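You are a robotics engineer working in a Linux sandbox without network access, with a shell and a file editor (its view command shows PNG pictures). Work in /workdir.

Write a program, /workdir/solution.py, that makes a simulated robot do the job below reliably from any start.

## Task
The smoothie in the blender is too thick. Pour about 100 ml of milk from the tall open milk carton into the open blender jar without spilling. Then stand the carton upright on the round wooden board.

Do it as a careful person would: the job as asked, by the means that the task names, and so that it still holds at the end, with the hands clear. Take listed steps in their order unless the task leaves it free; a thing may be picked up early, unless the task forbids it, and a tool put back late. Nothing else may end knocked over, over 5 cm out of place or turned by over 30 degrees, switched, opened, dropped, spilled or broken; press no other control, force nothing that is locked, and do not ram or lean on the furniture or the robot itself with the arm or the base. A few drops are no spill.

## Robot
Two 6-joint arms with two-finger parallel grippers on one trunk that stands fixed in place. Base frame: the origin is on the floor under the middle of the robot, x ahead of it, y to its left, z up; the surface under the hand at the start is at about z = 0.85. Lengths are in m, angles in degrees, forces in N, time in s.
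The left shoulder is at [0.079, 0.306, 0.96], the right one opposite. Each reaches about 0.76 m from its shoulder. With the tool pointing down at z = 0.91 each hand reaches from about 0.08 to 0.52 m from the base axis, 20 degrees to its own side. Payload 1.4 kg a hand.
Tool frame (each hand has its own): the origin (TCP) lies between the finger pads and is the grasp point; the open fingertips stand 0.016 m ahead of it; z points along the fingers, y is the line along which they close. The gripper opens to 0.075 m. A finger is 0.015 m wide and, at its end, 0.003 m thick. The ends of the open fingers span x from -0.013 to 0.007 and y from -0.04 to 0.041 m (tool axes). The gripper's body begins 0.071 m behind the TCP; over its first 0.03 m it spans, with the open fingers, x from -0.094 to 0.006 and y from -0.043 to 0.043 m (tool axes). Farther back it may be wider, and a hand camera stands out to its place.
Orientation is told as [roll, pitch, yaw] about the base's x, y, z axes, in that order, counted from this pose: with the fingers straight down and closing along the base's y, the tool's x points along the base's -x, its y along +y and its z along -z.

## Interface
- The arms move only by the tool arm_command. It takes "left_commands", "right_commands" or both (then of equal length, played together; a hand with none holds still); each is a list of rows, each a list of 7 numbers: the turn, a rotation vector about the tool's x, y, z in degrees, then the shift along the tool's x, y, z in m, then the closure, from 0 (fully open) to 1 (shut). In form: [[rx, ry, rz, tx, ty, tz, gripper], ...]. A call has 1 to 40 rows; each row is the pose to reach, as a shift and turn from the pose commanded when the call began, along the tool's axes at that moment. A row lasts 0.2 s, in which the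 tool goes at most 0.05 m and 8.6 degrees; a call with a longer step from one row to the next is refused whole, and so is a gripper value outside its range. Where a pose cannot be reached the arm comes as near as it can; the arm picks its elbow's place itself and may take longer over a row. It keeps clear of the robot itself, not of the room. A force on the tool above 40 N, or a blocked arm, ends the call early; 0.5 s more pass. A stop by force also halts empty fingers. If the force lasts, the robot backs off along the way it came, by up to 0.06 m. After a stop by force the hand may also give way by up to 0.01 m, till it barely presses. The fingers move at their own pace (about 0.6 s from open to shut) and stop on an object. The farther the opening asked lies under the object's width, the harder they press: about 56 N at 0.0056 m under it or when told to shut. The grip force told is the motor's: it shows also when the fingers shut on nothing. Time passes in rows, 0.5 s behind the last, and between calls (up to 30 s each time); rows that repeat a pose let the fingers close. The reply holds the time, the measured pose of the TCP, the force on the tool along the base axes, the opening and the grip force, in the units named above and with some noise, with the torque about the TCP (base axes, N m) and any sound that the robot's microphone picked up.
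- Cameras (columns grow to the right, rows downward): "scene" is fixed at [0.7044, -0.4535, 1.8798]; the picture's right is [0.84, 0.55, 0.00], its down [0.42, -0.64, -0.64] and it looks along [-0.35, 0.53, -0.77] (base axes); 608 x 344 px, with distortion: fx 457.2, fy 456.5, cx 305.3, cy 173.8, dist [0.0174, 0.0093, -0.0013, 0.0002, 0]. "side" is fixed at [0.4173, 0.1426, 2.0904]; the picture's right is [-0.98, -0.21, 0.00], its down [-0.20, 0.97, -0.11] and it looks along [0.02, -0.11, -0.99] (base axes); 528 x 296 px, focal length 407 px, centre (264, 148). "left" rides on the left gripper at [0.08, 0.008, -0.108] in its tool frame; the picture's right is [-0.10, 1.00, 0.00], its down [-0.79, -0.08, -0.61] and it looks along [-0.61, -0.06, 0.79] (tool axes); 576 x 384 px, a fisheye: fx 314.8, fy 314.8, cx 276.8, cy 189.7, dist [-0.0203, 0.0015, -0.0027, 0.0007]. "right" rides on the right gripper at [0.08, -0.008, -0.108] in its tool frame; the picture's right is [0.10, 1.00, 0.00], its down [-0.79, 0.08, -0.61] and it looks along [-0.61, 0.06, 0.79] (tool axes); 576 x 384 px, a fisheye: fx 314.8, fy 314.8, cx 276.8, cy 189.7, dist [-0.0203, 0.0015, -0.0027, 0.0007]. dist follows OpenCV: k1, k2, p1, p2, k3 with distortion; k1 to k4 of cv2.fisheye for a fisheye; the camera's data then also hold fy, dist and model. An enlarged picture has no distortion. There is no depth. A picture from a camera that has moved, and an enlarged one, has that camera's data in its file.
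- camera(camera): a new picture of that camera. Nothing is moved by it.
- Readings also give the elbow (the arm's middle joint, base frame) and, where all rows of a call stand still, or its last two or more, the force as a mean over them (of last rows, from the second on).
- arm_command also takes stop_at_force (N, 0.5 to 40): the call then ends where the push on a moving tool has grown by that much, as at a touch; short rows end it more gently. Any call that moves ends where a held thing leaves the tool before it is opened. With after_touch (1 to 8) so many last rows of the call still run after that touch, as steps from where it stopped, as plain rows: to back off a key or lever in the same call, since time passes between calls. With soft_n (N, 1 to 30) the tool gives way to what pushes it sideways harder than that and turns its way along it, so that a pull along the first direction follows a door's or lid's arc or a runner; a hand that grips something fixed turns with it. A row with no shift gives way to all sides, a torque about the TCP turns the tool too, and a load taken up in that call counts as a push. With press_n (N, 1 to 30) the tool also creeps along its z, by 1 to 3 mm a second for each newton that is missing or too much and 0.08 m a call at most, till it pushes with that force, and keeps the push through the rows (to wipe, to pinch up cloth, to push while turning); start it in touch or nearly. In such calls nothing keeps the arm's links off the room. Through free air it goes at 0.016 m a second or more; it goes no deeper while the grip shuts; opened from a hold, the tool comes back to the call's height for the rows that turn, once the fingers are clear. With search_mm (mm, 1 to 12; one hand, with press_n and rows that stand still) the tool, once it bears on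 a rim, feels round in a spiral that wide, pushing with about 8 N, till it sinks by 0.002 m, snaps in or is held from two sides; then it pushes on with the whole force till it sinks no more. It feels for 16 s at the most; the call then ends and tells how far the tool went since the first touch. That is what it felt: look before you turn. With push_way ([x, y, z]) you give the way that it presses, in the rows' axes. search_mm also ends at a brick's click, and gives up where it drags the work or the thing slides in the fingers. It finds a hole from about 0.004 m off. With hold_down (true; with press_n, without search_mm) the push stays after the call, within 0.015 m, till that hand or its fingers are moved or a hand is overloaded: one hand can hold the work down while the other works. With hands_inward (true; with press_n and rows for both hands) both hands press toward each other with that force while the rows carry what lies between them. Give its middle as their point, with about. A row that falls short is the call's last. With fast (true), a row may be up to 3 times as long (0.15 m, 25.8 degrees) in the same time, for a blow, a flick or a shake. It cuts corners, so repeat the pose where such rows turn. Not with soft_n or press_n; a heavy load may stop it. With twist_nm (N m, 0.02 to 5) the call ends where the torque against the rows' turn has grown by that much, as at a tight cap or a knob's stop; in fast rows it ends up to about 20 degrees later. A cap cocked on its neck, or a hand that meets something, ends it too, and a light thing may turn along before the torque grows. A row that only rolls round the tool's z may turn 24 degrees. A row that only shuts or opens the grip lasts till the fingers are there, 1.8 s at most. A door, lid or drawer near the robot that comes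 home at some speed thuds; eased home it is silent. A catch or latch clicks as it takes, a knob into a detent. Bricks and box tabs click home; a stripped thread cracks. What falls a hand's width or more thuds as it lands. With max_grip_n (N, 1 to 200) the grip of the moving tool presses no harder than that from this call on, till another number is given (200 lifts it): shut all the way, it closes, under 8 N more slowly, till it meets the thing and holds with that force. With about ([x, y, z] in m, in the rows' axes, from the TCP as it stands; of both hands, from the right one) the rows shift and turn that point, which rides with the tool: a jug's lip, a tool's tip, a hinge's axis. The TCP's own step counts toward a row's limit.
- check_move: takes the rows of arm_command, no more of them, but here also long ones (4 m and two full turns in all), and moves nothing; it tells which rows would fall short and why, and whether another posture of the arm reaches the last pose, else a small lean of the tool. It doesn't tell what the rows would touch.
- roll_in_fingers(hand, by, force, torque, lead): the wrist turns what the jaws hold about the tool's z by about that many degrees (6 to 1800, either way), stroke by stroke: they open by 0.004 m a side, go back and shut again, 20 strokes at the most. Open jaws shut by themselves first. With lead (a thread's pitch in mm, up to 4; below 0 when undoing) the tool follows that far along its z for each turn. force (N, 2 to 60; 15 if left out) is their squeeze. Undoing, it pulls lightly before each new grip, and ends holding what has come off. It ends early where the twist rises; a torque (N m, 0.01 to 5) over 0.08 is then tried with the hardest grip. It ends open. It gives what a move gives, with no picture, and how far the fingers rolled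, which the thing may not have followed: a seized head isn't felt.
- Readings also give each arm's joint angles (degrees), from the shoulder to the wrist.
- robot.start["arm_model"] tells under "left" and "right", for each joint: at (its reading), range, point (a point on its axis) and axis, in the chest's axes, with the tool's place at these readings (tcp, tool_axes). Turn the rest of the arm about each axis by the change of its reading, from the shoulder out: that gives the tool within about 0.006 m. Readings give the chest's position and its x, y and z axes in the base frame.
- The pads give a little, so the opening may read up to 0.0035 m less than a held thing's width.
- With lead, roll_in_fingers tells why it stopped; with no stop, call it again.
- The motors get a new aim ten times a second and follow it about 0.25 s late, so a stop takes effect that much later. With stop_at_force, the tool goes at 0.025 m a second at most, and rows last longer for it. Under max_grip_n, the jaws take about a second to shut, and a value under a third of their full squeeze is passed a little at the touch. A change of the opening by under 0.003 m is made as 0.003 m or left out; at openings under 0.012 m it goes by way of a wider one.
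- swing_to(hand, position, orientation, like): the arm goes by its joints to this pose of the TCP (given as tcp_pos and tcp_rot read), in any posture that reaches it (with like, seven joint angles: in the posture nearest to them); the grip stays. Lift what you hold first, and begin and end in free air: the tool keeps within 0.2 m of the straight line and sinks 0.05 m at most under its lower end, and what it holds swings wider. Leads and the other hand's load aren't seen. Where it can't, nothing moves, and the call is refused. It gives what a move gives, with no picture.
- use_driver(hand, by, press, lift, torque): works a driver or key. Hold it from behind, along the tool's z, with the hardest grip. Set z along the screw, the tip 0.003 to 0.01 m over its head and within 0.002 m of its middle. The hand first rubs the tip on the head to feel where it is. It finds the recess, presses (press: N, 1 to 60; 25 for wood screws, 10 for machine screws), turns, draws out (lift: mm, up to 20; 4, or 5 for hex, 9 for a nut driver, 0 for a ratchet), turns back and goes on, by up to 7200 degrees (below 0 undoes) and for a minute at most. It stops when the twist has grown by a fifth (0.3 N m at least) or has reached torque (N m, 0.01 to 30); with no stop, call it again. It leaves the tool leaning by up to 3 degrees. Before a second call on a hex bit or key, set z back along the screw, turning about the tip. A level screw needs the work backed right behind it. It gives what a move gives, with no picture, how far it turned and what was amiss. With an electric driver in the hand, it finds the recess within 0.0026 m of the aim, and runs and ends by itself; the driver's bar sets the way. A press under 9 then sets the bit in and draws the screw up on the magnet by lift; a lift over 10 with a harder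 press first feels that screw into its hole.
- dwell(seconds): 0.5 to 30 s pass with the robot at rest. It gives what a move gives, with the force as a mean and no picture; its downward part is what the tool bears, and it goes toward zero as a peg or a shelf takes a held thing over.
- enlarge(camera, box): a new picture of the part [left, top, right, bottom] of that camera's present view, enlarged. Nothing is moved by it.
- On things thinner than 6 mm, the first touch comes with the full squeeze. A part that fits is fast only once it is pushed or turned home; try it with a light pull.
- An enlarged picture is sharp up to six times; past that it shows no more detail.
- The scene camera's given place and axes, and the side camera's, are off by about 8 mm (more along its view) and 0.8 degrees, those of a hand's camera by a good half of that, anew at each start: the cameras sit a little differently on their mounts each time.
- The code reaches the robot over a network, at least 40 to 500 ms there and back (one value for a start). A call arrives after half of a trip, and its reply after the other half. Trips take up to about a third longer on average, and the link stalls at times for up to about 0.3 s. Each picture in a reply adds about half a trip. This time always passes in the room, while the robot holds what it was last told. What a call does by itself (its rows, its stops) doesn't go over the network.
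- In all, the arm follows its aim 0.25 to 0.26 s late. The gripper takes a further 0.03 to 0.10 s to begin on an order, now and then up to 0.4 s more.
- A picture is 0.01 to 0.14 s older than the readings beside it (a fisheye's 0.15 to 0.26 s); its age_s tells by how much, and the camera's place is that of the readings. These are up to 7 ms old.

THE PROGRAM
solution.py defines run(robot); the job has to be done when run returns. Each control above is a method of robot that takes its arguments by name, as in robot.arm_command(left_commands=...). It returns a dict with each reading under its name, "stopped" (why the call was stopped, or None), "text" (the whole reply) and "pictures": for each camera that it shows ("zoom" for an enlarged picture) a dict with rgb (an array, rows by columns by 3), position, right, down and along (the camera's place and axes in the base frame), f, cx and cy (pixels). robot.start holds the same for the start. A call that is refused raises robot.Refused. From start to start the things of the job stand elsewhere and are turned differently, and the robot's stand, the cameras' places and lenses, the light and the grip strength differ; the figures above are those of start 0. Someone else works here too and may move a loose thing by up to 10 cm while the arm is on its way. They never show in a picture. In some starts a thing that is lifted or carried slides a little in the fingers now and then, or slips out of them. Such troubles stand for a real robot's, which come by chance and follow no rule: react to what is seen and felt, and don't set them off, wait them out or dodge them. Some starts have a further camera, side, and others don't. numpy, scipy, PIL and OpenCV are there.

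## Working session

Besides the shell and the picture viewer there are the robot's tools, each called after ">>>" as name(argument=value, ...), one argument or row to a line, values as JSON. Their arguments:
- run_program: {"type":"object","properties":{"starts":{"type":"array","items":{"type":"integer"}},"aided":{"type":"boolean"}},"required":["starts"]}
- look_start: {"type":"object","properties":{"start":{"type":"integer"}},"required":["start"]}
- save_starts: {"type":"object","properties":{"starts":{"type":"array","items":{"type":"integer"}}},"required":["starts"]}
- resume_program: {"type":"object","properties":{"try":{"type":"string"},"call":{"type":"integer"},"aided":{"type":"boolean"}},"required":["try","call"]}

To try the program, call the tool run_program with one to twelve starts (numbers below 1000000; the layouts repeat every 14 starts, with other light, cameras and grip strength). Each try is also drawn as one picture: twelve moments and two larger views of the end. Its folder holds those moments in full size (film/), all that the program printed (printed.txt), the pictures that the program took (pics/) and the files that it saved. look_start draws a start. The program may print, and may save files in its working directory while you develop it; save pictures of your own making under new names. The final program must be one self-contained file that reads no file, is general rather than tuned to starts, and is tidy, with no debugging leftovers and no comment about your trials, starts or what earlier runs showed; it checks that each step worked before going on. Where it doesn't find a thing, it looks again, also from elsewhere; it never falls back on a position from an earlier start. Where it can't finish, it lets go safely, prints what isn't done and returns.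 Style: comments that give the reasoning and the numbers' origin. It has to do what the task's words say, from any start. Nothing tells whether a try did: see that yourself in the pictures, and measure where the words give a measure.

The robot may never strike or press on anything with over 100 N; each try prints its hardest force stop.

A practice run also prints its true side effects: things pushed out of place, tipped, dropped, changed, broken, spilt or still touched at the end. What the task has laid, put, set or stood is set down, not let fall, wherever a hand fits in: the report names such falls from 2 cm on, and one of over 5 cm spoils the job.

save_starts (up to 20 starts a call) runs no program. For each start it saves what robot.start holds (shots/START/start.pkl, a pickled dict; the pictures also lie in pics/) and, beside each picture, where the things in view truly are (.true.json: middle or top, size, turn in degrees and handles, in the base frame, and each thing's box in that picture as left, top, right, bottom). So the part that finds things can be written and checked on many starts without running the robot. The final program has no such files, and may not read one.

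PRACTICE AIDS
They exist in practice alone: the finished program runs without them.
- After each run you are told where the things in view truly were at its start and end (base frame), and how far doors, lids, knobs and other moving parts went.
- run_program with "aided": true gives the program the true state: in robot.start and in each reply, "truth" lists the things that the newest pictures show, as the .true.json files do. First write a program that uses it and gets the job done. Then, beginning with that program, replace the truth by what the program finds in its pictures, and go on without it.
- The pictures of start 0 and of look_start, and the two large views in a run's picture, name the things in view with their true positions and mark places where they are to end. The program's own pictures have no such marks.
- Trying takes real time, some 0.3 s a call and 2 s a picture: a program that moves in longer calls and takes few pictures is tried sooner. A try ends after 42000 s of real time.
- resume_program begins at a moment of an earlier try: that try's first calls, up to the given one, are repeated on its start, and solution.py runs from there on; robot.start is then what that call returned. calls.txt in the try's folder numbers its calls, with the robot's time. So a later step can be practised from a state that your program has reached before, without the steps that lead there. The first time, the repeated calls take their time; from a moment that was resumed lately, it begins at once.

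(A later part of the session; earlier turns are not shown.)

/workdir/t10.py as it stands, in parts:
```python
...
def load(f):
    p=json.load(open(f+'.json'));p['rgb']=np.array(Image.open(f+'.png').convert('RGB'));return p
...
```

```bash
cd /workdir && cat src/e_arm.py src/f_job.py dbg.py exp1.py
```

```text
# ---------------------------------------------------------------- the arms

class Trouble(Exception):
    """A step didn't work."""


TOOL_DOWN = np.diag([-1.0, 1, -1])                          # orientation [0, 0, 0]
TOOL_LEVEL = np.array([[0, 0, 1.0], [0, 1, 0], [-1, 0, 0]])   # fingers ahead, camera below
JOINT_LOW = np.array([-148, -88, 2, -88, 2, -118.0])
JOINT_HIGH = np.array([173, 118, 175, 88, 178, 118.0])
AIM_LOW = np.array([-147, -87, 19, -87, 3, -117.0])         # the elbow is straight at 14
JOINT_STIFFNESS = np.array([80, 80, 80, 10, 10, 10.0])     # N m/rad, from the sag under load
ROW_TIME = 0.2
FULL_OPENING = 0.075


def tool_axes(heading, pitch):
    """Fingers toward heading and pitched down, closing level."""
    return rot(Z, heading) @ rot(Y, pitch) @ TOOL_LEVEL


def eased(count):
    """Fractions of a move that start and end gently."""
    t = np.arange(1, count + 1) / count
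    return t * t * (3 - 2 * t)


class Arm:
    """One arm: kinematics, moves and its hand camera.

    read is the tool's pose by the motors; aim is the commanded one, from which
    the rows of a call count. The soft joints keep the two apart."""

    def __init__(self, robot, hand):
        self.robot, self.hand = robot, hand
        self.sign = 1 if hand == "right" else -1
        self.base = np.array([0.06, -0.3 * self.sign, 0.96])
        self.take(robot.start)
        self.aim = self.goal = self.read
        self.closure, self.load, self.trim = 0.0, 0.0, np.zeros(6)
        self.told_mount = self.true_mount = None

    def take(self, reply):
        def value(name):
            return reply[f"{self.hand}_{name}"]
        turn = Rotation.from_euler("xyz", value("tcp_rot"), degrees=True).as_matrix()
        self.read = Pose(value("tcp_pos"), turn @ TOOL_DOWN)
        self.q = np.delete(value("joint angles"), 2)
        self.width = value("grip_width")
        self.force = np.array(value("contact_force"))
        self.time = reply["time_s"]

    def chain(self, q):
        """The tool's pose and each joint's (point, axis). Lengths are from arm_model."""
        s = self.sign
        pose, hinges = Pose(self.base), []
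        for axis, angle, link in (
                (s * Z, q[0], (0.02, 0, 0)), (Y, q[1], (0, 0, 0.264)),
                (Y, q[2] - 90, (0.245, 0, 0.06)), (Y, q[3], (0.074, 0, 0)),
                (-s * Z, q[4] - 90, (0, 0, 0)), (s * X, q[5], (0.1664, 0, -0.044))):
            hinges.append((pose.p, pose.R @ axis))
            pose = pose @ Pose(R=rot(axis, angle)) @ Pose(link)
        return pose @ Pose(R=TOOL_LEVEL), hinges

    def sag(self, q):
        """Degrees that each joint yields to one kilogram between the fingers."""
        tool, hinges = self.chain(q)
        torques = [axis @ np.cross(tool.p - point, -9.81 * Z) for point, axis in hinges]
        return np.degrees(torques / JOINT_STIFFNESS)

    def joints(self, pose):
        """The six joint angles for a pose with the elbow up, or None if out of reach."""
        wrist = pose @ (-0.044, 0, -0.1664) - self.base
        heading = bearing(wrist)
        pitch, yaw, roll = Rotation.from_matrix(
            rot(Z, -heading) @ pose.R @ TOOL_LEVEL.T).as_euler("YZX")
        out = np.hypot(*wrist[:2]) - 0.02 - 0.074 * np.cos(pitch)
        up = wrist[2] + 0.074 * np.sin(pitch)
        upper, fore = 0.264, np.hypot(0.245, 0.06)
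        cosine = (out ** 2 + up ** 2 - upper ** 2 - fore ** 2) / (2 * upper * fore)
        if abs(cosine) > 0.998:
            return None
        bend = np.arccos(cosine)
        shoulder = np.arctan2(out, up) - np.arctan2(fore * np.sin(bend), upper + fore * cosine)
        elbow = bend + np.arctan2(0.06, 0.245)
        rest = [shoulder, elbow, pitch - shoulder - elbow + np.pi / 2,
                np.pi / 2 - self.sign * yaw, self.sign * roll]
        return np.r_[self.sign * heading, np.degrees(rest)]

    def room(self, pose):
        """Degrees left to the nearest joint's end; below 0 the pose can't be taken."""
        q = self.joints(pose)
        return -90.0 if q is None else min((q - JOINT_LOW).min(), (JOINT_HIGH - q).min())

    def rows(self, aims):
        steps = [self.aim.inv() @ pose for pose in aims]
        return {f"{self.hand}_commands":
                [[*turn_of(s.R).tolist(), *s.p.tolist(), float(self.closure)] for s in steps]}

    def play(self, aims, **options):
        """Command these poses, one a row."""
        for first in range(0, len(aims), 40):
            part = aims[first:first + 40]
            reply = self.robot.arm_command(**self.rows(part), **options)
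            self.take(reply)
            short = [reply[key] for key in reply if key.startswith(f"{self.hand} hand")]
            if reply["stopped"] or short:
                self.aim = self.goal = self.read
                raise Trouble(f"the {self.hand} arm stopped: {reply['stopped'] or short[0]}")
            self.aim = part[-1]

    def follow(self, path, speed, spin, rest=1, load=None, trim=None):
        """Lead the reading along path(t), t from 0 to 1, within speed (m/s) and spin (deg/s).

        The aim is set off against the sag, which passes over to that of a new load
        (kg) and trim (degrees a joint) on the way."""
        load = self.load if load is None else load
        trim = self.trim if trim is None else trim

        def aim(t):
            q = self.joints(path(t))
            if q is None:
                raise Trouble(f"the {self.hand} arm can't reach {path(t).p.round(2)}")
            q += self.trim + t * (trim - self.trim) - (self.load + t * (load - self.load)) * self.sag(q)
            return self.chain(np.clip(q, AIM_LOW, JOINT_HIGH - 1))[0]

        marks = [self.aim] + [aim(t) for t in np.linspace(0, 1, 13)[1:]]
        gaps = np.array([a.gap(b) for a, b in zip(marks, marks[1:])])
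        seconds = 1.5 * 12 * (gaps / (speed, spin)).max()   # an eased move peaks at 1.5 times its mean
        aims = [aim(t) for t in eased(int(seconds / ROW_TIME) + 1)]
        self.play(aims + aims[-1:] * rest)
        self.goal, self.load, self.trim = path(1), load, trim

    def move(self, goal, speed=0.15, spin=30, **options):
        """Straight to goal."""
        start = self.goal
        self.follow(lambda t: start.blend(goal, t), speed, spin, **options)

    def swing(self, goal):
        """To goal by the joints, which stays within reach all the way."""
        a, b = self.joints(self.goal), self.joints(goal)
        if a is None or self.room(goal) < 0:
            raise Trouble(f"the {self.hand} arm can't reach {goal.p.round(2)}")
        self.follow(lambda t: self.chain(a + t * (b - a))[0], 0.2, 36, trim=np.zeros(6))

    def steer(self, goal, **options):
        """Straight to goal, making up for what the joints' friction holds back now."""
        behind = self.joints(self.goal) - self.q
        self.move(goal, trim=np.clip(self.trim + 0.8 * behind, -4, 4), **options)

    def weigh(self):
        """Kilograms in the hand, by the sag; friction leaves it about 0.1 uncertain."""
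        sag = self.sag(self.q)
        return sag @ (self.q - self.joints(self.aim)) / (sag @ sag)

    def grip(self, closure, **options):
        self.closure = closure
        self.play([self.aim] * 7, **options)

    def calibrate(self, picture):
        """Find how the camera truly sits on the hand, from the open fingers in its picture."""
        view = View(picture)
        found = fit(FINGERS, view, self.read, 0.004, 0.4)
        self.told_mount = self.read.inv() @ view.pose
        self.true_mount = found.pose.inv() @ view.pose
        return found.edge

    def look(self, box=None):
        """A picture from the hand camera, enlarged to box if one is given."""
        if box is None:
            view = View(self.robot.camera(camera=self.hand)["pictures"][self.hand])
        else:
            view = View(self.robot.enlarge(camera=self.hand, box=box)["pictures"]["zoom"])
        self.read = view.pose @ self.told_mount.inv()
        view.pose = self.read @ self.true_mount
        for outline in GRIPPER_OUTLINES:
            closed = np.vstack([outline, outline[:1]])
            points = np.vstack([np.linspace(a, b, 8) for a, b in zip(closed, closed[1:])])
            polygon = view.pixels(self.read @ points).round().astype(np.int32)
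            cv2.fillPoly(view.clear, [polygon], 0)
            cv2.polylines(view.clear, [polygon], True, 0, int(view.f[0] / 45))
        return view


# What the fingers and the gripper's body hide from the hand camera, in the tool frame.
_FINGER = np.array([[5, 72, -55], [5, 47, -13], [5, 41.5, 16], [7.5, 37.5, 12.5], [-4, 37.5, 12],
                    [-18, 37.5, -4], [-60, 37.5, -70]]) / 1000
GRIPPER_OUTLINES = [_FINGER, _FINGER * [1, -1, 1],
                    np.array([[5, 70, -58], [5, -70, -58], [5, -70, -105], [5, 70, -105]]) / 1000]


# ---------------------------------------------------------------- the job

GRASP_PITCH = 12
GRIP_FORCE = 30
# The tool's pose in the frame of the held carton, whose x points away from the hand.
GRASP = Pose((0, 0, 0), tool_axes(0, GRASP_PITCH))
BETWEEN_FINGERS = [150, 0, 410, 310]


def box_around(view, point, radius):
    centre, half = view.pixels(point), radius * view.scale(point)
    return np.clip([centre - half, centre + half], 0, view.size).astype(int).ravel().tolist()


class Job:
    def __init__(self, robot):
        self.robot = robot
        self.arm, self.eye = Arm(robot, "right"), Arm(robot, "left")

    def rise(self, arm, carton):
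        start = arm.goal
        goal = np.r_[start.p[:2], 1.13]
        if carton is not None and abs(goal[1] - carton.p[1]) < 0.15:
            goal[1] = carton.p[1] + 0.15 * np.sign(goal[1] - carton.p[1])

        def path(t):
            p = start.p + (goal - start.p) * (1, min(1, 2 * t), t)
            heading = bearing(p - arm.base) * min(1, 2 * t)
            for pitch in np.arange(90, 20, -1.0):
                pose = Pose(p, tool_axes(heading, pitch))
                if arm.room(pose) > 1.5:
                    break
            return pose
        for pose in (path(0.5), path(1)):
            arm.swing(pose)

    def park(self, arm):
        heading = arm.sign * 10
        arm.swing(Pose(arm.base + 0.18 * toward(heading) + 0.19 * Z, tool_axes(heading, 55)))

    def facing(self, carton):
        radial = bearing(carton.p - self.arm.base)
        quarters = round((radial - bearing(carton.R[:, 0])) / 90)
        return carton @ Pose(R=rot(Z, 90 * quarters))

    def grasp(self, carton):
        arm = self.arm
        carton = self.facing(carton)
        arm.swing(carton @ Pose((-0.165, 0, 0.065), tool_axes(0, 42)))
        view = arm.look()
        f = fit(CARTON, view, carton, 0.02, 3.5, draws=12000); dbg('far', view, CARTON, f, carton)
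        carton = f.pose
        for back, up, pitch, loose in ((0.09, 0.03, 22, 1), (0.065, 0, GRASP_PITCH, 0), (0.03, 0, GRASP_PITCH, 0), (0, 0, GRASP_PITCH, 0)):
            stand = Pose((-back, 0, up), tool_axes(0, pitch))
            for attempt in range(4):
                arm.steer(carton @ stand, speed=0.1 if back > 0.05 else 0.05)
                view = arm.look(BETWEEN_FINGERS)
                f = fit(CARTON, view, carton, (0.004, 0.004, 0.004 * loose), (1, 1, 0.7 * loose)); dbg('near', view, CARTON, f, carton)
                carton = f.pose
                miss = carton.inv() @ arm.read @ stand.inv()
                at = carton.inv() @ arm.read.p - stand.p
                print('   miss', back, at * 1e3, turn_of(miss.R))
                if back > 0.08 or (abs(at[1]) < 0.0015 and np.abs(turn_of(miss.R)[[0, 2]]).max() < 1.5):
                    break
        arm.grip(1.0, max_grip_n=GRIP_FORCE)
        print('width', arm.width)
        view = arm.look(BETWEEN_FINGERS)
        f = fit(CARTON, view, carton, (0.004, 0.004, 0), (1, 1, 0)); dbg('held', view, CARTON, f, carton)
        self.held = arm.read.inv() @ f.pose


import pickle
np.set_printoptions(precision=3,suppress=True,linewidth=170)
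REC=[]
def dbg(tag,view,shape,f,guess):
    d=guess.inv()@f.pose
    print(len(REC),tag,'e%.2f c%.2f'%(f.edge,f.colour),(d.p*1e3).round(1),turn_of(d.R).round(1))
    im=view.rgb.astype(np.uint8).copy();im[view.clear==0]//=2
    eye=f.pose.inv()@view.pose.p
    seen=(((eye-shape.points)*shape.faces).sum(2)>=0).any(0)
    for u,v in view.pixels(f.pose@shape.points[seen]):
        if abs(u)+abs(v)<1e4: cv2.circle(im,(int(u*16),int(v*16)),12,(255,0,0),-1,cv2.LINE_AA,4)
    cv2.imwrite('d%03d_%s.jpg'%(len(REC),tag),im[...,::-1]);REC.append(tag)
_take=Arm.take
def take(self,r):
    _take(self,r)
    if hasattr(self,'aim'):print('      t',r['time_s'],self.hand,self.read.p,'F',self.force,r[self.hand+'_torque'],'w',self.width,r[self.hand+'_gripper_force'],[(k,r[k]) for k in r if 'sound' in k or 'hear' in k])
Arm.take=take
_play=Arm.play
def play(self,aims,**k):
    _play(self,aims,**k)
    if self.closure>0:print('      Q',self.q,'dq',(self.q-self.joints(self.aim)).round(1),'sag/kg',self.sag(self.q).round(1),'kg %.3f'%self.weigh())
Arm.play=play
def run(robot):
  try:
    job=Job(robot);a,b=job.arm,job.eye
    for arm in(a,b):print('cal',arm.calibrate(robot.start['pictures'][arm.hand]))
    sv=View(robot.start['pictures']['scene'])
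    carton,jar,board=[candidates(t,sv)[0].pose for t in(THE_CARTON,THE_JAR,THE_BOARD)]
    carton=Pose([*carton.p[:2],.961],rot(Z,bearing(carton.R[:,0])));jar=Pose([*jar.p[:2],1.162])
    for arm in(a,b):job.rise(arm,carton if arm is a else None);job.park(arm)
    b.swing(Pose([*(jar.p+0.25*toward(130))[:2],1.13],tool_axes(-50,31)))
    v=b.look();S=jar_shape(v.pose.p-jar.p);f=fit(S,v,jar,0.025,(3,3,0),draws=12000);dbg('jar',v,S,f,jar)
    v=b.look([170,0,390,290]);g=fit(S,v,f.pose,0.003,(1,1,0));dbg('jar',v,S,g,f.pose)
    fix=jar@g.pose.inv()
    v=View(robot.enlarge(camera='scene',box=box_around(sv,jar.p-0.08*Z,0.15))['pictures']['zoom']);S=jar_shape(v.pose.p-jar.p)
    g=fit(S,v,jar,0.008,(.5,.5,0));dbg('sjar',v,S,g,jar);sfix=Pose(jar.p-g.pose.p)
    job.grasp(carton);held=job.held
    a.move(a.goal.shifted(0.03*Z),0.06,load=0.7)
    a.move(a.goal.shifted(0.03*Z),0.06,load=a.weigh())
    a.move(a.goal.shifted(-0.02*Z),0.06)
    az=bearing(jar.p-a.base)+72;d=toward(az)
    def want(tilt):
        back,up,spin=[np.interp(tilt,[0,30,45,55,75,95],k) for k in([.19,.10,.045,.03,.02,.02],[.11,.10,.09,.085,.07,.06],[0,-5,-10,-10,-10,-10])]
        R=rot(Z,az)@rot(Y,tilt)@rot(Z,spin-90)
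        return Pose(jar.p-back*d+up*Z-R@SPOUT,R)
    a.move(a.goal.shifted(0.10*Z),0.1)
    warp=Pose();out=[]
    for tilt in [0,30,42]+list(np.arange(48,85,3)):
        (a.steer if 0<tilt<47 else a.move)(warp.inv()@want(tilt)@held.inv(),speed=0.08,spin=20)
        if tilt<47:
            G=warp@a.read@held
            v=View(robot.enlarge(camera='scene',box=box_around(sv,G.p,0.16))['pictures']['zoom']);v.pose=sfix@v.pose
            f=fit(CARTON,v,G,*((0.02,4) if tilt==0 else (0.008,2.5)),draws=12000);dbg('spour',v,CARTON,f,G)
            warp=f.pose@(a.read@held).inv()
            print('seen',f.pose.p-jar.p,'true',[np.array(t['centre'])-[.637,-.03,1.162] for t in robot.camera(camera='scene')['truth'] if t['name']=='milk carton'])
        for k in range(1 if tilt<60 else 2):
            v=b.look([170,0,390,290]);v.pose=fix@v.pose;G=warp@a.read@held
            if k==0:
                f=fit(CARTON,v,G,0.01,2.5);dbg('pour',v,CARTON,f,G)
                r=robot.dwell(seconds=2 if tilt>=60 else .5);a.take(r)
                print('TILT',tilt,'seen %.1f read %.1f'%(np.degrees(np.arccos(f.pose.R[2,2])),np.degrees(np.arccos(G.R[2,2]))),'c',f.pose.p-jar.p,[(np.array(t['centre'])-[.637,-.03,1.162],t.get('tilt')) for t in r['truth'] if t['name']=='milk carton'])
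            out.append(dict(tilt=tilt,t=a.time,p=v.pose.p,R=v.pose.R,f=v.f,c=v.centre,rgb=v.rgb.astype(np.uint8),jar=jar.p,cp=f.pose.p,cR=f.pose.R))
    print([t for t in r['truth'] if t['name'] in('milk carton','blender jar')])
    for tilt in(55,30,0):a.move(warp.inv()@want(tilt)@held.inv(),speed=0.08,spin=25)
    b.look([170,0,390,290])
    pickle.dump(out,open('rec.pkl','wb'))
  except Trouble as e: print('TROUBLE',e)
  print('\n'*2000)
```

```bash
cd /workdir && grep -v '^\s*$' runs/007_start5/printed.txt | grep -v '^      t ' | cut -c1-220 | head -150
```

```text
cal 0.7069317102432251
cal 0.7172478437423706
0 jar e0.61 c0.86 [-23.9  23.6   8. ] [-2.1  0.3  0. ]
1 jar e0.49 c0.85 [-0.3  0.3  1.5] [ 0.2 -0.1 -0. ]
2 sjar e0.42 c0.83 [-3.2  8.6  4.4] [0.2 0.1 0. ]
3 far e0.52 c1.00 [-9.2 28.1 -6.2] [-5.1 -1.9  2.6]
4 near e0.55 c1.00 [6.7 1.7 7.2] [-1.6  0.8 -0.6]
   miss 0.09 [-9.613 -2.619 -8.984] [ 1.069 -0.577  0.058]
5 near e0.62 c0.00 [2.2 2.7 0. ] [ 0.5 -0.9  0. ]
   miss 0.065 [-4.169 -2.485  2.952] [-1.067  0.92   0.195]
6 near e0.64 c0.00 [0.3 0.6 0. ] [-0.1  0.6 -0. ]
   miss 0.065 [-1.966  1.113 -0.673] [ 0.221 -0.814  0.13 ]
7 near e0.68 c0.00 [ 0.6 -0.1  0. ] [-0.1  0.7 -0. ]
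   miss 0.03 [-3.371  2.826 -4.551] [ 0.732 -0.378 -0.261]
8 near e0.55 c0.00 [ 1.9 -0.5 -0. ] [ 0.5 -0.7 -0. ]
   miss 0.03 [-3.114  0.966 -1.758] [ 0.21   0.698 -0.012]
9 near e0.57 c0.00 [-0.3  0.4  0. ] [-0.3  0.1 -0. ]
   miss 0 [-3.261  1.01   1.862] [-0.363  0.039  0.053]
      Q [  8.8   9.5 135.2 -40.4  47.7 -16.5] dq [-0.4 -0.5  0.6 -0.1  0.3 -0.2] sag/kg [ 0.   3.   2.7 10.6  1.4  0.3] kg -0.006
width 0.0664
10 held e0.62 c0.00 [3.  0.9 0. ] [-0.2 -0.6 -0. ]
      Q [  9.1   6.5 132.1 -32.5  48.2 -16.9] dq [-0.1  3.1  2.7  7.4  1.8 -0.4] sag/kg [ 0.   3.   2.8 10.5  1.6  0.3] kg 0.751
      Q [  9.1   2.8 127.8 -25.4  48.1 -16.8] dq [-0.1  3.2  2.6  7.5  1.8 -0.3] sag/kg [ 0.   3.   2.9 10.6  1.5  0.3] kg 0.750
      Q [  9.1   3.7 129.5 -29.2  48.1 -16.8] dq [-0.1  1.8  1.5  8.7  1.8 -0.3] sag/kg [ 0.   3.   2.9 10.7  1.4  0.3] kg 0.787
      Q [  9.   -2.4 114.   -6.4  47.9 -16.8] dq [-0.2  3.1  2.9  7.4  1.6 -0.3] sag/kg [ 0.   3.   3.1 10.6  1.5  0.3] kg 0.745
      Q [ 6.6 27.3 63.7 11.2 91.4 -0.6] dq [ 0.   2.4  3.2  9.5 -0.4 -0.4] sag/kg [ 0.   4.2  3.3 12.7 -0.1  0. ] kg 0.748
11 spour e0.48 c0.71 [20.1 -9.1 -5.5] [0.1 0.5 1.2]
seen [ 0.033 -0.192 -0.013] true [array([ 0.037, -0.203, -0.017])]
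12 pour e0.42 c0.49 [  9.  -15.2  -8.7] [3.  1.7 1.2]
TILT 0 seen 3.1 read 0.6 c [ 0.043 -0.206 -0.022] [(array([ 0.037, -0.203, -0.017]), 4)]
      Q [ 17.9  27.3  68.2   4.8 114.4 -25.5] dq [-0.3  4.2  1.3 10.7 -1.6  2. ] sag/kg [ 0.   4.1  3.2 11.6 -0.9  1.2] kg 0.909
13 spour e0.47 c0.71 [ 3.9  0.1 -3.4] [ 1.9 -0.6  0.7]
seen [ 0.023 -0.16  -0.02 ] true [array([ 0.028, -0.168, -0.024])]
14 pour e0.43 c0.65 [  9.9  -8.5 -14. ] [0.9 0.6 1. ]
TILT 30 seen 26.3 read 27.2 c [ 0.033 -0.174 -0.028] [(array([ 0.028, -0.168, -0.024]), 26)]
      Q [ 24.2  27.5  70.7  -6.2 127.  -41.5] dq [-0.2  2.6  2.5  8.7 -0.8  2.2] sag/kg [ 0.   3.9  3.1 10.6 -0.2  1.7] kg 0.816
15 spour e0.46 c0.73 [20.4 -4.8 -4.3] [-2.7 -7.2 -0.1]
seen [ 0.028 -0.146  0.01 ] true [array([ 0.017, -0.143,  0.003])]
16 pour e0.36 c0.84 [-9.8  3.4 -6.8] [2.6 5.4 1.3]
TILT 42 seen 41.9 read 45.8 c [ 0.02  -0.149  0.001] [(array([ 0.017, -0.143,  0.003]), 41)]
      Q [ 27.9  29.4  63.1   3.7 136.  -41.1] dq [-0.3  2.   3.2  6.1 -1.1  1.9] sag/kg [ 0.   3.8  2.9  9.2 -0.8  1.8] kg 0.695
17 pour e0.44 c0.90 [-5.1  2.3 -4.4] [2.4 4.6 4. ]
TILT 48 seen 44.1 read 47.2 c [ 0.002 -0.137  0.011] [(array([-0.001, -0.13 ,  0.013]), 44)]
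      Q [ 28.2  29.7  62.5   3.7 136.3 -44.1] dq [-0.2  2.2  2.3  7.7 -1.   2.7] sag/kg [ 0.   3.8  2.9  9.1 -0.8  1.8] kg 0.824
18 pour e0.44 c0.84 [-5.2  3.3 -4.2] [2.3 4.7 4.2]
TILT 51 seen 47.0 read 50.0 c [ 0.001 -0.136  0.014] [(array([-0.002, -0.129,  0.016]), 46)]
      Q [ 28.4  29.8  62.9   1.9 136.3 -48. ] dq [-0.3  2.2  2.4  7.4 -1.2  2.5] sag/kg [ 0.   3.8  2.9  9.1 -0.6  1.9] kg 0.804
19 pour e0.41 c0.81 [-0.3 -0.9 -6.2] [1.8 4.3 3.7]
TILT 54 seen 50.5 read 52.9 c [ 0.005 -0.139  0.021] [(array([-0.001, -0.127,  0.02 ]), 49)]
      Q [ 28.4  29.8  63.3   0.5 136.3 -51.7] dq [-0.3  2.3  1.9  7.9 -1.1  2.6] sag/kg [ 0.   3.8  2.9  9.1 -0.5  2. ] kg 0.839
20 pour e0.45 c0.74 [  1.9  -1.2 -11.2] [3.8 5.5 3.9]
TILT 57 seen 51.5 read 56.0 c [ 0.008 -0.144  0.022] [(array([ 0.   , -0.128,  0.023]), 52)]
      Q [ 28.4  29.8  64.1  -1.8 136.3 -55.5] dq [-0.2  2.6  1.6  7.6 -0.8  2.6] sag/kg [ 0.   3.8  2.9  9.1 -0.3  2.1] kg 0.815
21 pour e0.46 c0.67 [  9.2  -5.5 -12.1] [2.  4.7 3.9]
TILT 60 seen 56.2 read 58.9 c [ 0.015 -0.148  0.03 ] [(array([ 0.001, -0.129,  0.026]), 55)]
      Q [ 28.4  29.8  64.9  -4.  136.3 -58.8] dq [-0.1  2.9  1.5  7.3 -0.5  3.1] sag/kg [ 0.   3.8  2.9  9.1 -0.1  2.1] kg 0.805
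22 pour e0.46 c0.69 [ 3.9 -1.  -8.7] [2.5 5.7 4.2]
TILT 63 seen 58.1 read 61.4 c [ 0.011 -0.144  0.031] [(array([ 0.002, -0.129,  0.029]), 58)]
      Q [ 28.4  29.8  65.7  -6.1 136.2 -62.5] dq [-0.1  3.1  1.4  7.1 -0.3  3.2] sag/kg [0.  3.8 2.9 9.1 0.1 2.2] kg 0.791
23 pour e0.50 c0.71 [ 3.4  0.2 -9.9] [3.3 6.2 4. ]
TILT 66 seen 60.0 read 64.3 c [ 0.012 -0.145  0.033] [(array([ 0.003, -0.13 ,  0.032]), 61)]
      Q [ 28.5  29.7  66.5  -8.3 136.2 -66.4] dq [0.1 3.2 1.4 6.7 0.2 3. ] sag/kg [0.  3.8 2.9 9.  0.3 2.2] kg 0.758
24 pour e0.48 c0.69 [ 16.3  -5.4 -17.9] [2.2 3.2 3.6]
TILT 69 seen 64.6 read 67.3 c [ 0.023 -0.155  0.041] [(array([ 0.003, -0.131,  0.035]), 64)]
      Q [ 28.4  29.7  67.2 -10.1 135.9 -69.3] dq [0.  3.3 1.3 6.6 0.3 3.8] sag/kg [0.  3.8 2.9 9.  0.5 2.3] kg 0.769
25 pour e0.48 c0.71 [ 17.2  -5.3 -19.1] [2.3 2.9 3.9]
TILT 72 seen 66.8 read 69.6 c [ 0.025 -0.157  0.044] [(array([ 0.004, -0.131,  0.037]), 66)]
      Q [ 28.3  29.7  67.8 -11.7 135.4 -73.6] dq [-0.   3.4  1.3  6.6  0.3  3.2] sag/kg [0.  3.8 2.9 9.1 0.6 2.3] kg 0.758
26 pour e0.46 c0.76 [ 20.   -5.  -19.4] [1.9 1.2 4. ]
TILT 75 seen 71.1 read 73.2 c [ 0.028 -0.158  0.049] [(array([ 0.004, -0.131,  0.04 ]), 70)]
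      Q [ 28.2  29.6  68.3 -13.  134.9 -77.4] dq [0.1 3.6 1.2 6.7 0.5 3. ] sag/kg [0.  3.8 2.9 9.1 0.7 2.4] kg 0.768
27 pour e0.45 c0.86 [ 27.7  -6.3 -25.3] [ 1.7 -0.8  4.8]
TILT 78 seen 74.9 read 76.5 c [ 0.036 -0.163  0.056] [(array([ 0.005, -0.13 ,  0.044]), 73)]
      Q [ 28.1  29.3  69.2 -14.5 134.  -80.8] dq [0.2 3.5 1.5 6.6 0.3 3.2] sag/kg [0.  3.8 2.9 9.2 0.9 2.4] kg 0.758
28 pour e0.49 c0.85 [ 5.9  3.8 -9.9] [3.6 4.  4.5]
TILT 81 seen 75.3 read 79.4 c [ 0.015 -0.146  0.049] [(array([ 0.005, -0.129,  0.047]), 76)]
      Q [ 28.1  29.2  69.5 -15.1 133.7 -84.4] dq [0.4 3.6 1.3 7.3 0.7 3.1] sag/kg [0.  3.8 2.9 9.2 0.9 2.4] kg 0.812
29 pour e0.46 c0.87 [ 19.8   3.4 -17.1] [ 4.3 -0.6  5. ]
TILT 84 seen 78.6 read 82.7 c [ 0.029 -0.154  0.055] [(array([ 0.005, -0.129,  0.05 ]), 79)]
[{'name': 'milk carton', 'centre': [0.642, -0.159, 1.212], 'size': [0.069, 0.069, 0.233], 'yaw': 180.0, 'tilt': 79, 'foot_top_z': [1.153, 1.27]}, {'name': 'blender jar', 'centre': [0.638, -0.031, 1.068], 'size': [0.14, 0
      Q [ 28.5  29.9  63.4   0.3 137.  -49.8] dq [-0.2  2.2  2.8  6.4 -0.5  2. ] sag/kg [ 0.   3.8  2.9  9.  -0.5  2. ] kg 0.719
      Q [ 22.2  26.7  63.3  14.5 124.  -21.6] dq [ 0.2  4.4  1.5  7.4 -1.2  0.9] sag/kg [ 0.   3.9  3.  10.5 -1.5  1.2] kg 0.743
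      Q [ 12.1  20.3  70.   16.8 103.9   4.4] dq [ 0.3  3.8  2.7  8.8  0.1 -0.4] sag/kg [ 0.   3.9  3.2 12.  -0.6 -0. ] kg 0.762
```

```bash
cd /workdir && cat dev.py mont.py; export OMP_NUM_THREADS=1; python3 -c "
import pickle,numpy as np,cv2
r=pickle.load(open('runs/007_start5/rec.pkl','rb'))
print([(i,x['tilt'],x['t']) for i,x in enumerate(r)])
ims=[r[i]['rgb'] for i in (2,6,10,14,18,24)]
m=np.vstack([np.hstack(ims[:3]),np.hstack(ims[3:])])
cv2.imwrite('pics/m1.png',m[...,::-1])
"
```

```text
import glob,pickle,json,time,sys
for _f in sorted(glob.glob('/workdir/src/*.py')): exec(compile(open(_f).read(),_f,'exec'))
from mont import mont
np.set_printoptions(precision=4,suppress=True,linewidth=170)
def readpose(d,h): return Pose(d[h+'_tcp_pos'],Rotation.from_euler('xyz',d[h+'_tcp_rot'],degrees=True).as_matrix()@np.diag([-1.,1,-1]))
def draw(view,shape,pose,im=None,col=(255,0,0)):
    if im is None: im=view.rgb.astype(np.uint8).copy()
    eye=pose.inv()@view.pose.p
    seen=(((eye-shape.points)*shape.faces).sum(2)>=0).any(0)
    for u,v in view.pixels(pose@shape.points[seen]):
        if abs(u)+abs(v)<1e4: cv2.circle(im,(int(u*16),int(v*16)),12,col,-1,cv2.LINE_AA,4)
    return im
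import sys
from PIL import Image, ImageDraw
def mont(files,out,cols=2,w=None):
    ims=[Image.open(f).convert('RGB') if isinstance(f,str) else Image.fromarray(f) for f in files]
    if w: ims=[i.resize((w,int(i.height*w/i.width)),Image.LANCZOS) for i in ims]
    W=max(i.width for i in ims);H=max(i.height for i in ims)
    M=Image.new('RGB',(W*cols,H*((len(ims)+cols-1)//cols)))
    for k,i in enumerate(ims):
        M.paste(i,((k%cols)*W,(k//cols)*H))
        if isinstance(files[k],str): ImageDraw.Draw(M).text(((k%cols)*W+2,(k//cols)*H+2),'/'.join(files[k].split('/')[1::2]),fill=(255,0,0))
    M.save(out)
if __name__=='__main__':
    mont(sys.argv[4:],sys.argv[1],int(sys.argv[2]),int(sys.argv[3]) or None)
[(0, 0, 48.1), (1, 30, 52.8), (2, 42, 56.5), (3, np.int64(48), 59.4), (4, np.int64(51), 61.9), (5, np.int64(54), 64.3), (6, np.int64(57), 66.7), (7, np.int64(60), 70.7), (8, np.int64(60), 70.7), (9, np.int64(63), 74.7), (10, np.int64(63), 74.7), (11, np.int64(66), 78.8), (12, np.int64(66), 78.8), (13, np.int64(69), 82.8), (14, np.int64(69), 82.8), (15, np.int64(72), 86.8), (16, np.int64(72), 86.8), (17, np.int64(75), 90.8), (18, np.int64(75), 90.8), (19, np.int64(78), 94.9), (20, np.int64(78), 94.9), (21, np.int64(81), 98.9), (22, np.int64(81), 98.9), (23, np.int64(84), 103.0), (24, np.int64(84), 103.0)]
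```

View /workdir/pics/m1.png

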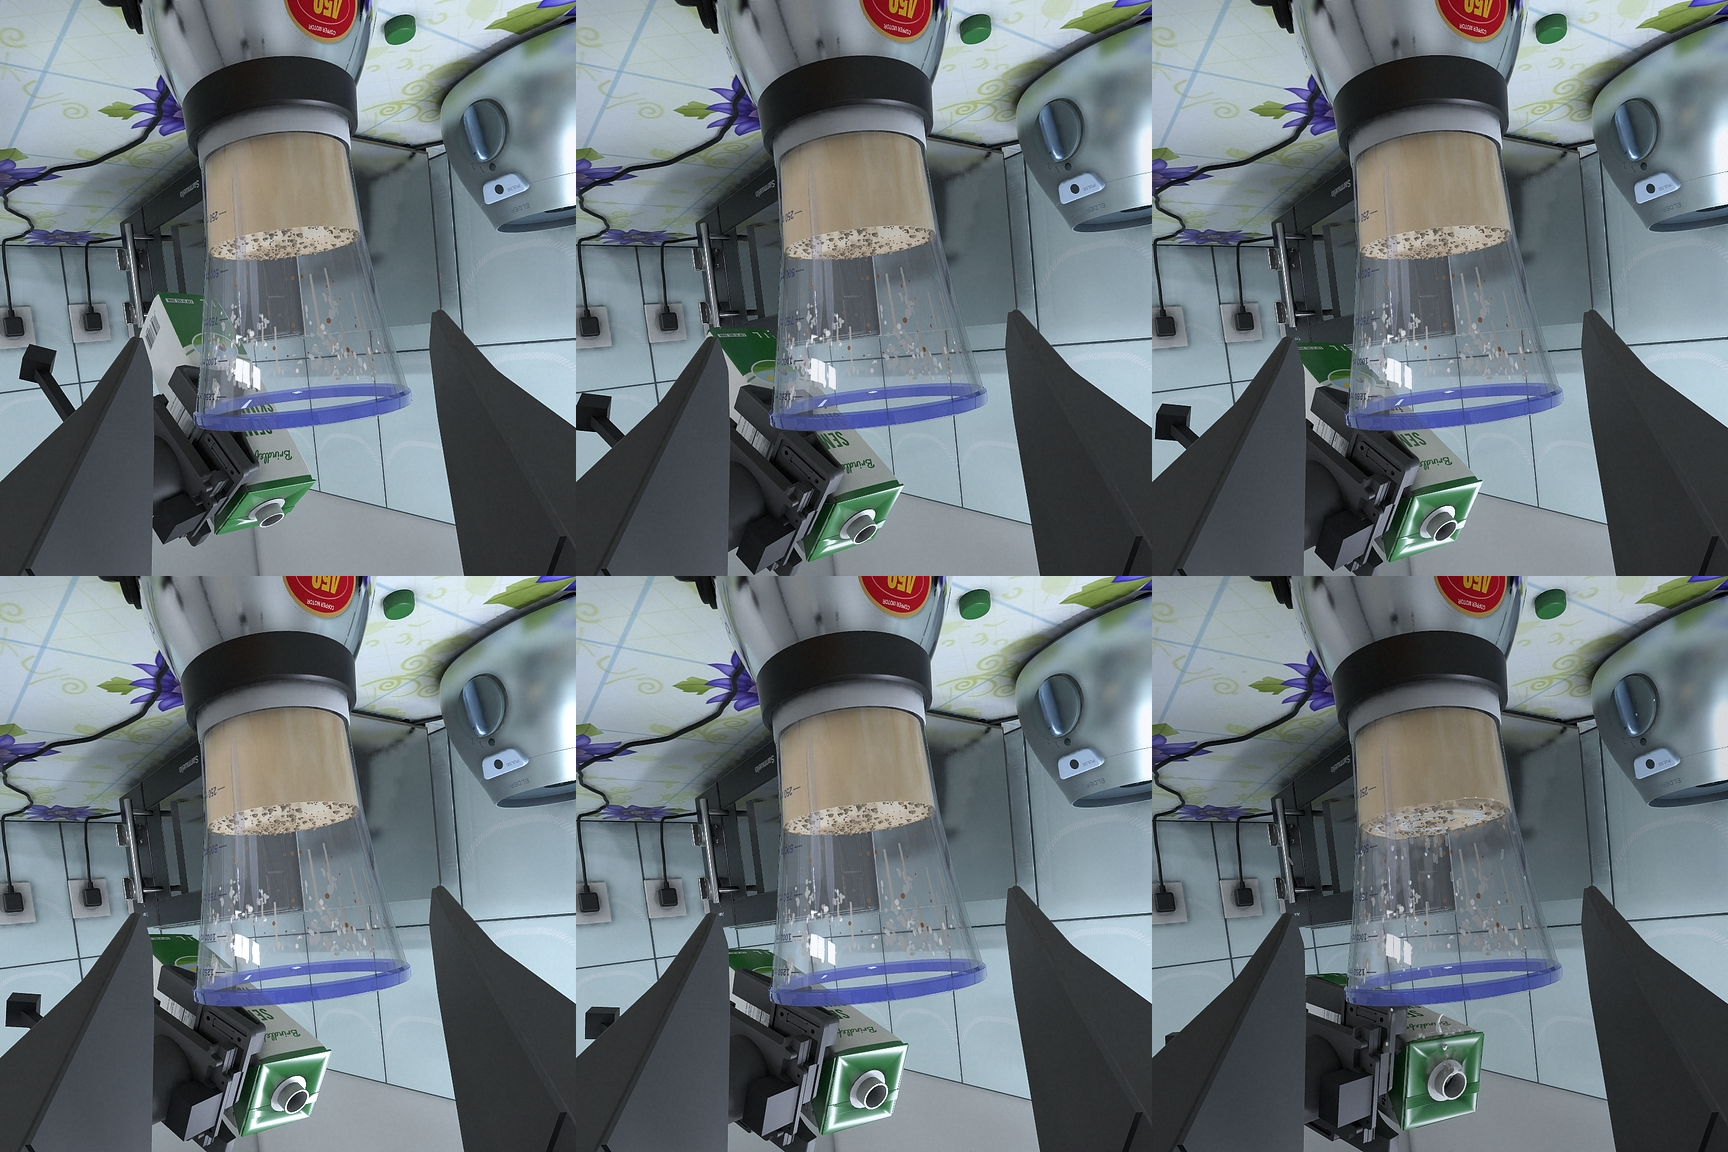

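```bash
cd /workdir && grep "^\[{" runs/007_start5/printed.txt; cat runs/007_start5/calls.txt | tr '\n' ';'
```

```text
[{'name': 'milk carton', 'centre': [0.642, -0.159, 1.212], 'size': [0.069, 0.069, 0.233], 'yaw': 180.0, 'tilt': 79, 'foot_top_z': [1.153, 1.27]}, {'name': 'blender jar', 'centre': [0.638, -0.031, 1.068], 'size': [0.14, 0.14, 0.188], 'yaw': -90.0, 'tilt': 0, 'foot_top_z': [0.974, 1.162]}]
1 3.0 s arm_command;2 5.0 s arm_command;3 7.1 s arm_command;4 8.9 s arm_command;5 10.9 s arm_command;6 12.5 s arm_command;7 15.7 s arm_command;8 15.7 s camera;9 16.0 s enlarge;10 16.2 s enlarge;11 19.2 s arm_command;12 19.2 s camera;13 21.8 s arm_command;14 21.8 s enlarge;15 23.3 s arm_command;16 23.4 s enlarge;17 24.5 s arm_command;18 24.6 s enlarge;19 26.6 s arm_command;20 26.7 s enlarge;21 27.8 s arm_command;22 27.9 s enlarge;23 29.8 s arm_command;24 29.9 s enlarge;25 32.2 s arm_command;26 32.3 s enlarge;27 35.4 s arm_command;28 37.2 s arm_command;29 38.6 s arm_command;30 41.0 s arm_command;31 46.4 s arm_command;32 46.4 s enlarge;33 46.9 s camera;34 46.9 s enlarge;35 48.1 s dwell;36 51.1 s arm_command;37 51.2 s enlarge;38 51.5 s camera;39 51.6 s enlarge;40 52.8 s dwell;41 54.8 s arm_command;42 54.8 s enlarge;43 55.2 s camera;44 55.3 s enlarge;45 56.5 s dwell;46 58.1 s arm_command;47 58.2 s enlarge;48 59.4 s dwell;49 60.6 s arm_command;50 60.6 s enlarge;51 61.9 s dwell;52 63.0 s arm_command;53 63.1 s enlarge;54 64.3 s dwell;55 65.5 s arm_command;56 65.5 s enlarge;57 66.7 s dwell;58 67.9 s arm_command;59 68.0 s enlarge;60 70.7 s dwell;61 70.7 s enlarge;62 71.9 s arm_command;63 72.0 s enlarge;64 74.7 s dwell;65 74.8 s enlarge;66 76.0 s arm_command;67 76.0 s enlarge;68 78.8 s dwell;69 78.8 s enlarge;70 80.0 s arm_command;71 80.1 s enlarge;72 82.8 s dwell;73 82.8 s enlarge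;74 84.0 s arm_command;75 84.1 s enlarge;76 86.8 s dwell;77 86.9 s enlarge;78 88.1 s arm_command;79 88.1 s enlarge;80 90.8 s dwell;81 90.9 s enlarge;82 92.1 s arm_command;83 92.1 s enlarge;84 94.9 s dwell;85 94.9 s enlarge;86 96.1 s arm_command;87 96.2 s enlarge;88 98.9 s dwell;89 99.0 s enlarge;90 100.2 s arm_command;91 100.2 s enlarge;92 103.0 s dwell;93 103.0 s enlarge;94 105.6 s arm_command;95 108.0 s arm_command;96 110.6 s arm_command;97 110.6 s enlarge;
```

```bash
cd /workdir && ls runs/007_start5/pics | tail -8; ls runs/007_start5/film; export OMP_NUM_THREADS=1; python3 -c "
import pickle,numpy as np,cv2,glob
r=pickle.load(open('runs/007_start5/rec.pkl','rb'))
last=cv2.imread(sorted(glob.glob('runs/007_start5/pics/*.png'))[-1])[...,::-1]
ims=[r[22]['rgb'],r[23]['rgb'],r[24]['rgb'],last]
ims=[cv2.resize(np.ascontiguousarray(i[110:576,130:430][::-1,::-1]),None,fx=1.6,fy=1.6,interpolation=cv2.INTER_CUBIC) for i in ims]
cv2.imwrite('pics/m1.png',np.hstack(ims)[...,::-1])
"
```

```text
104_zoom.json
104_zoom.png
106_zoom.json
106_zoom.png
109_zoom.json
109_zoom.png
114_zoom.json
114_zoom.png
00_0s.png
01_13s.png
02_24s.png
03_35s.png
04_46s.png
05_52s.png
06_55s.png
07_67s.png
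08_79s.png
09_91s.png
10_103s.png
11_111s.png
```

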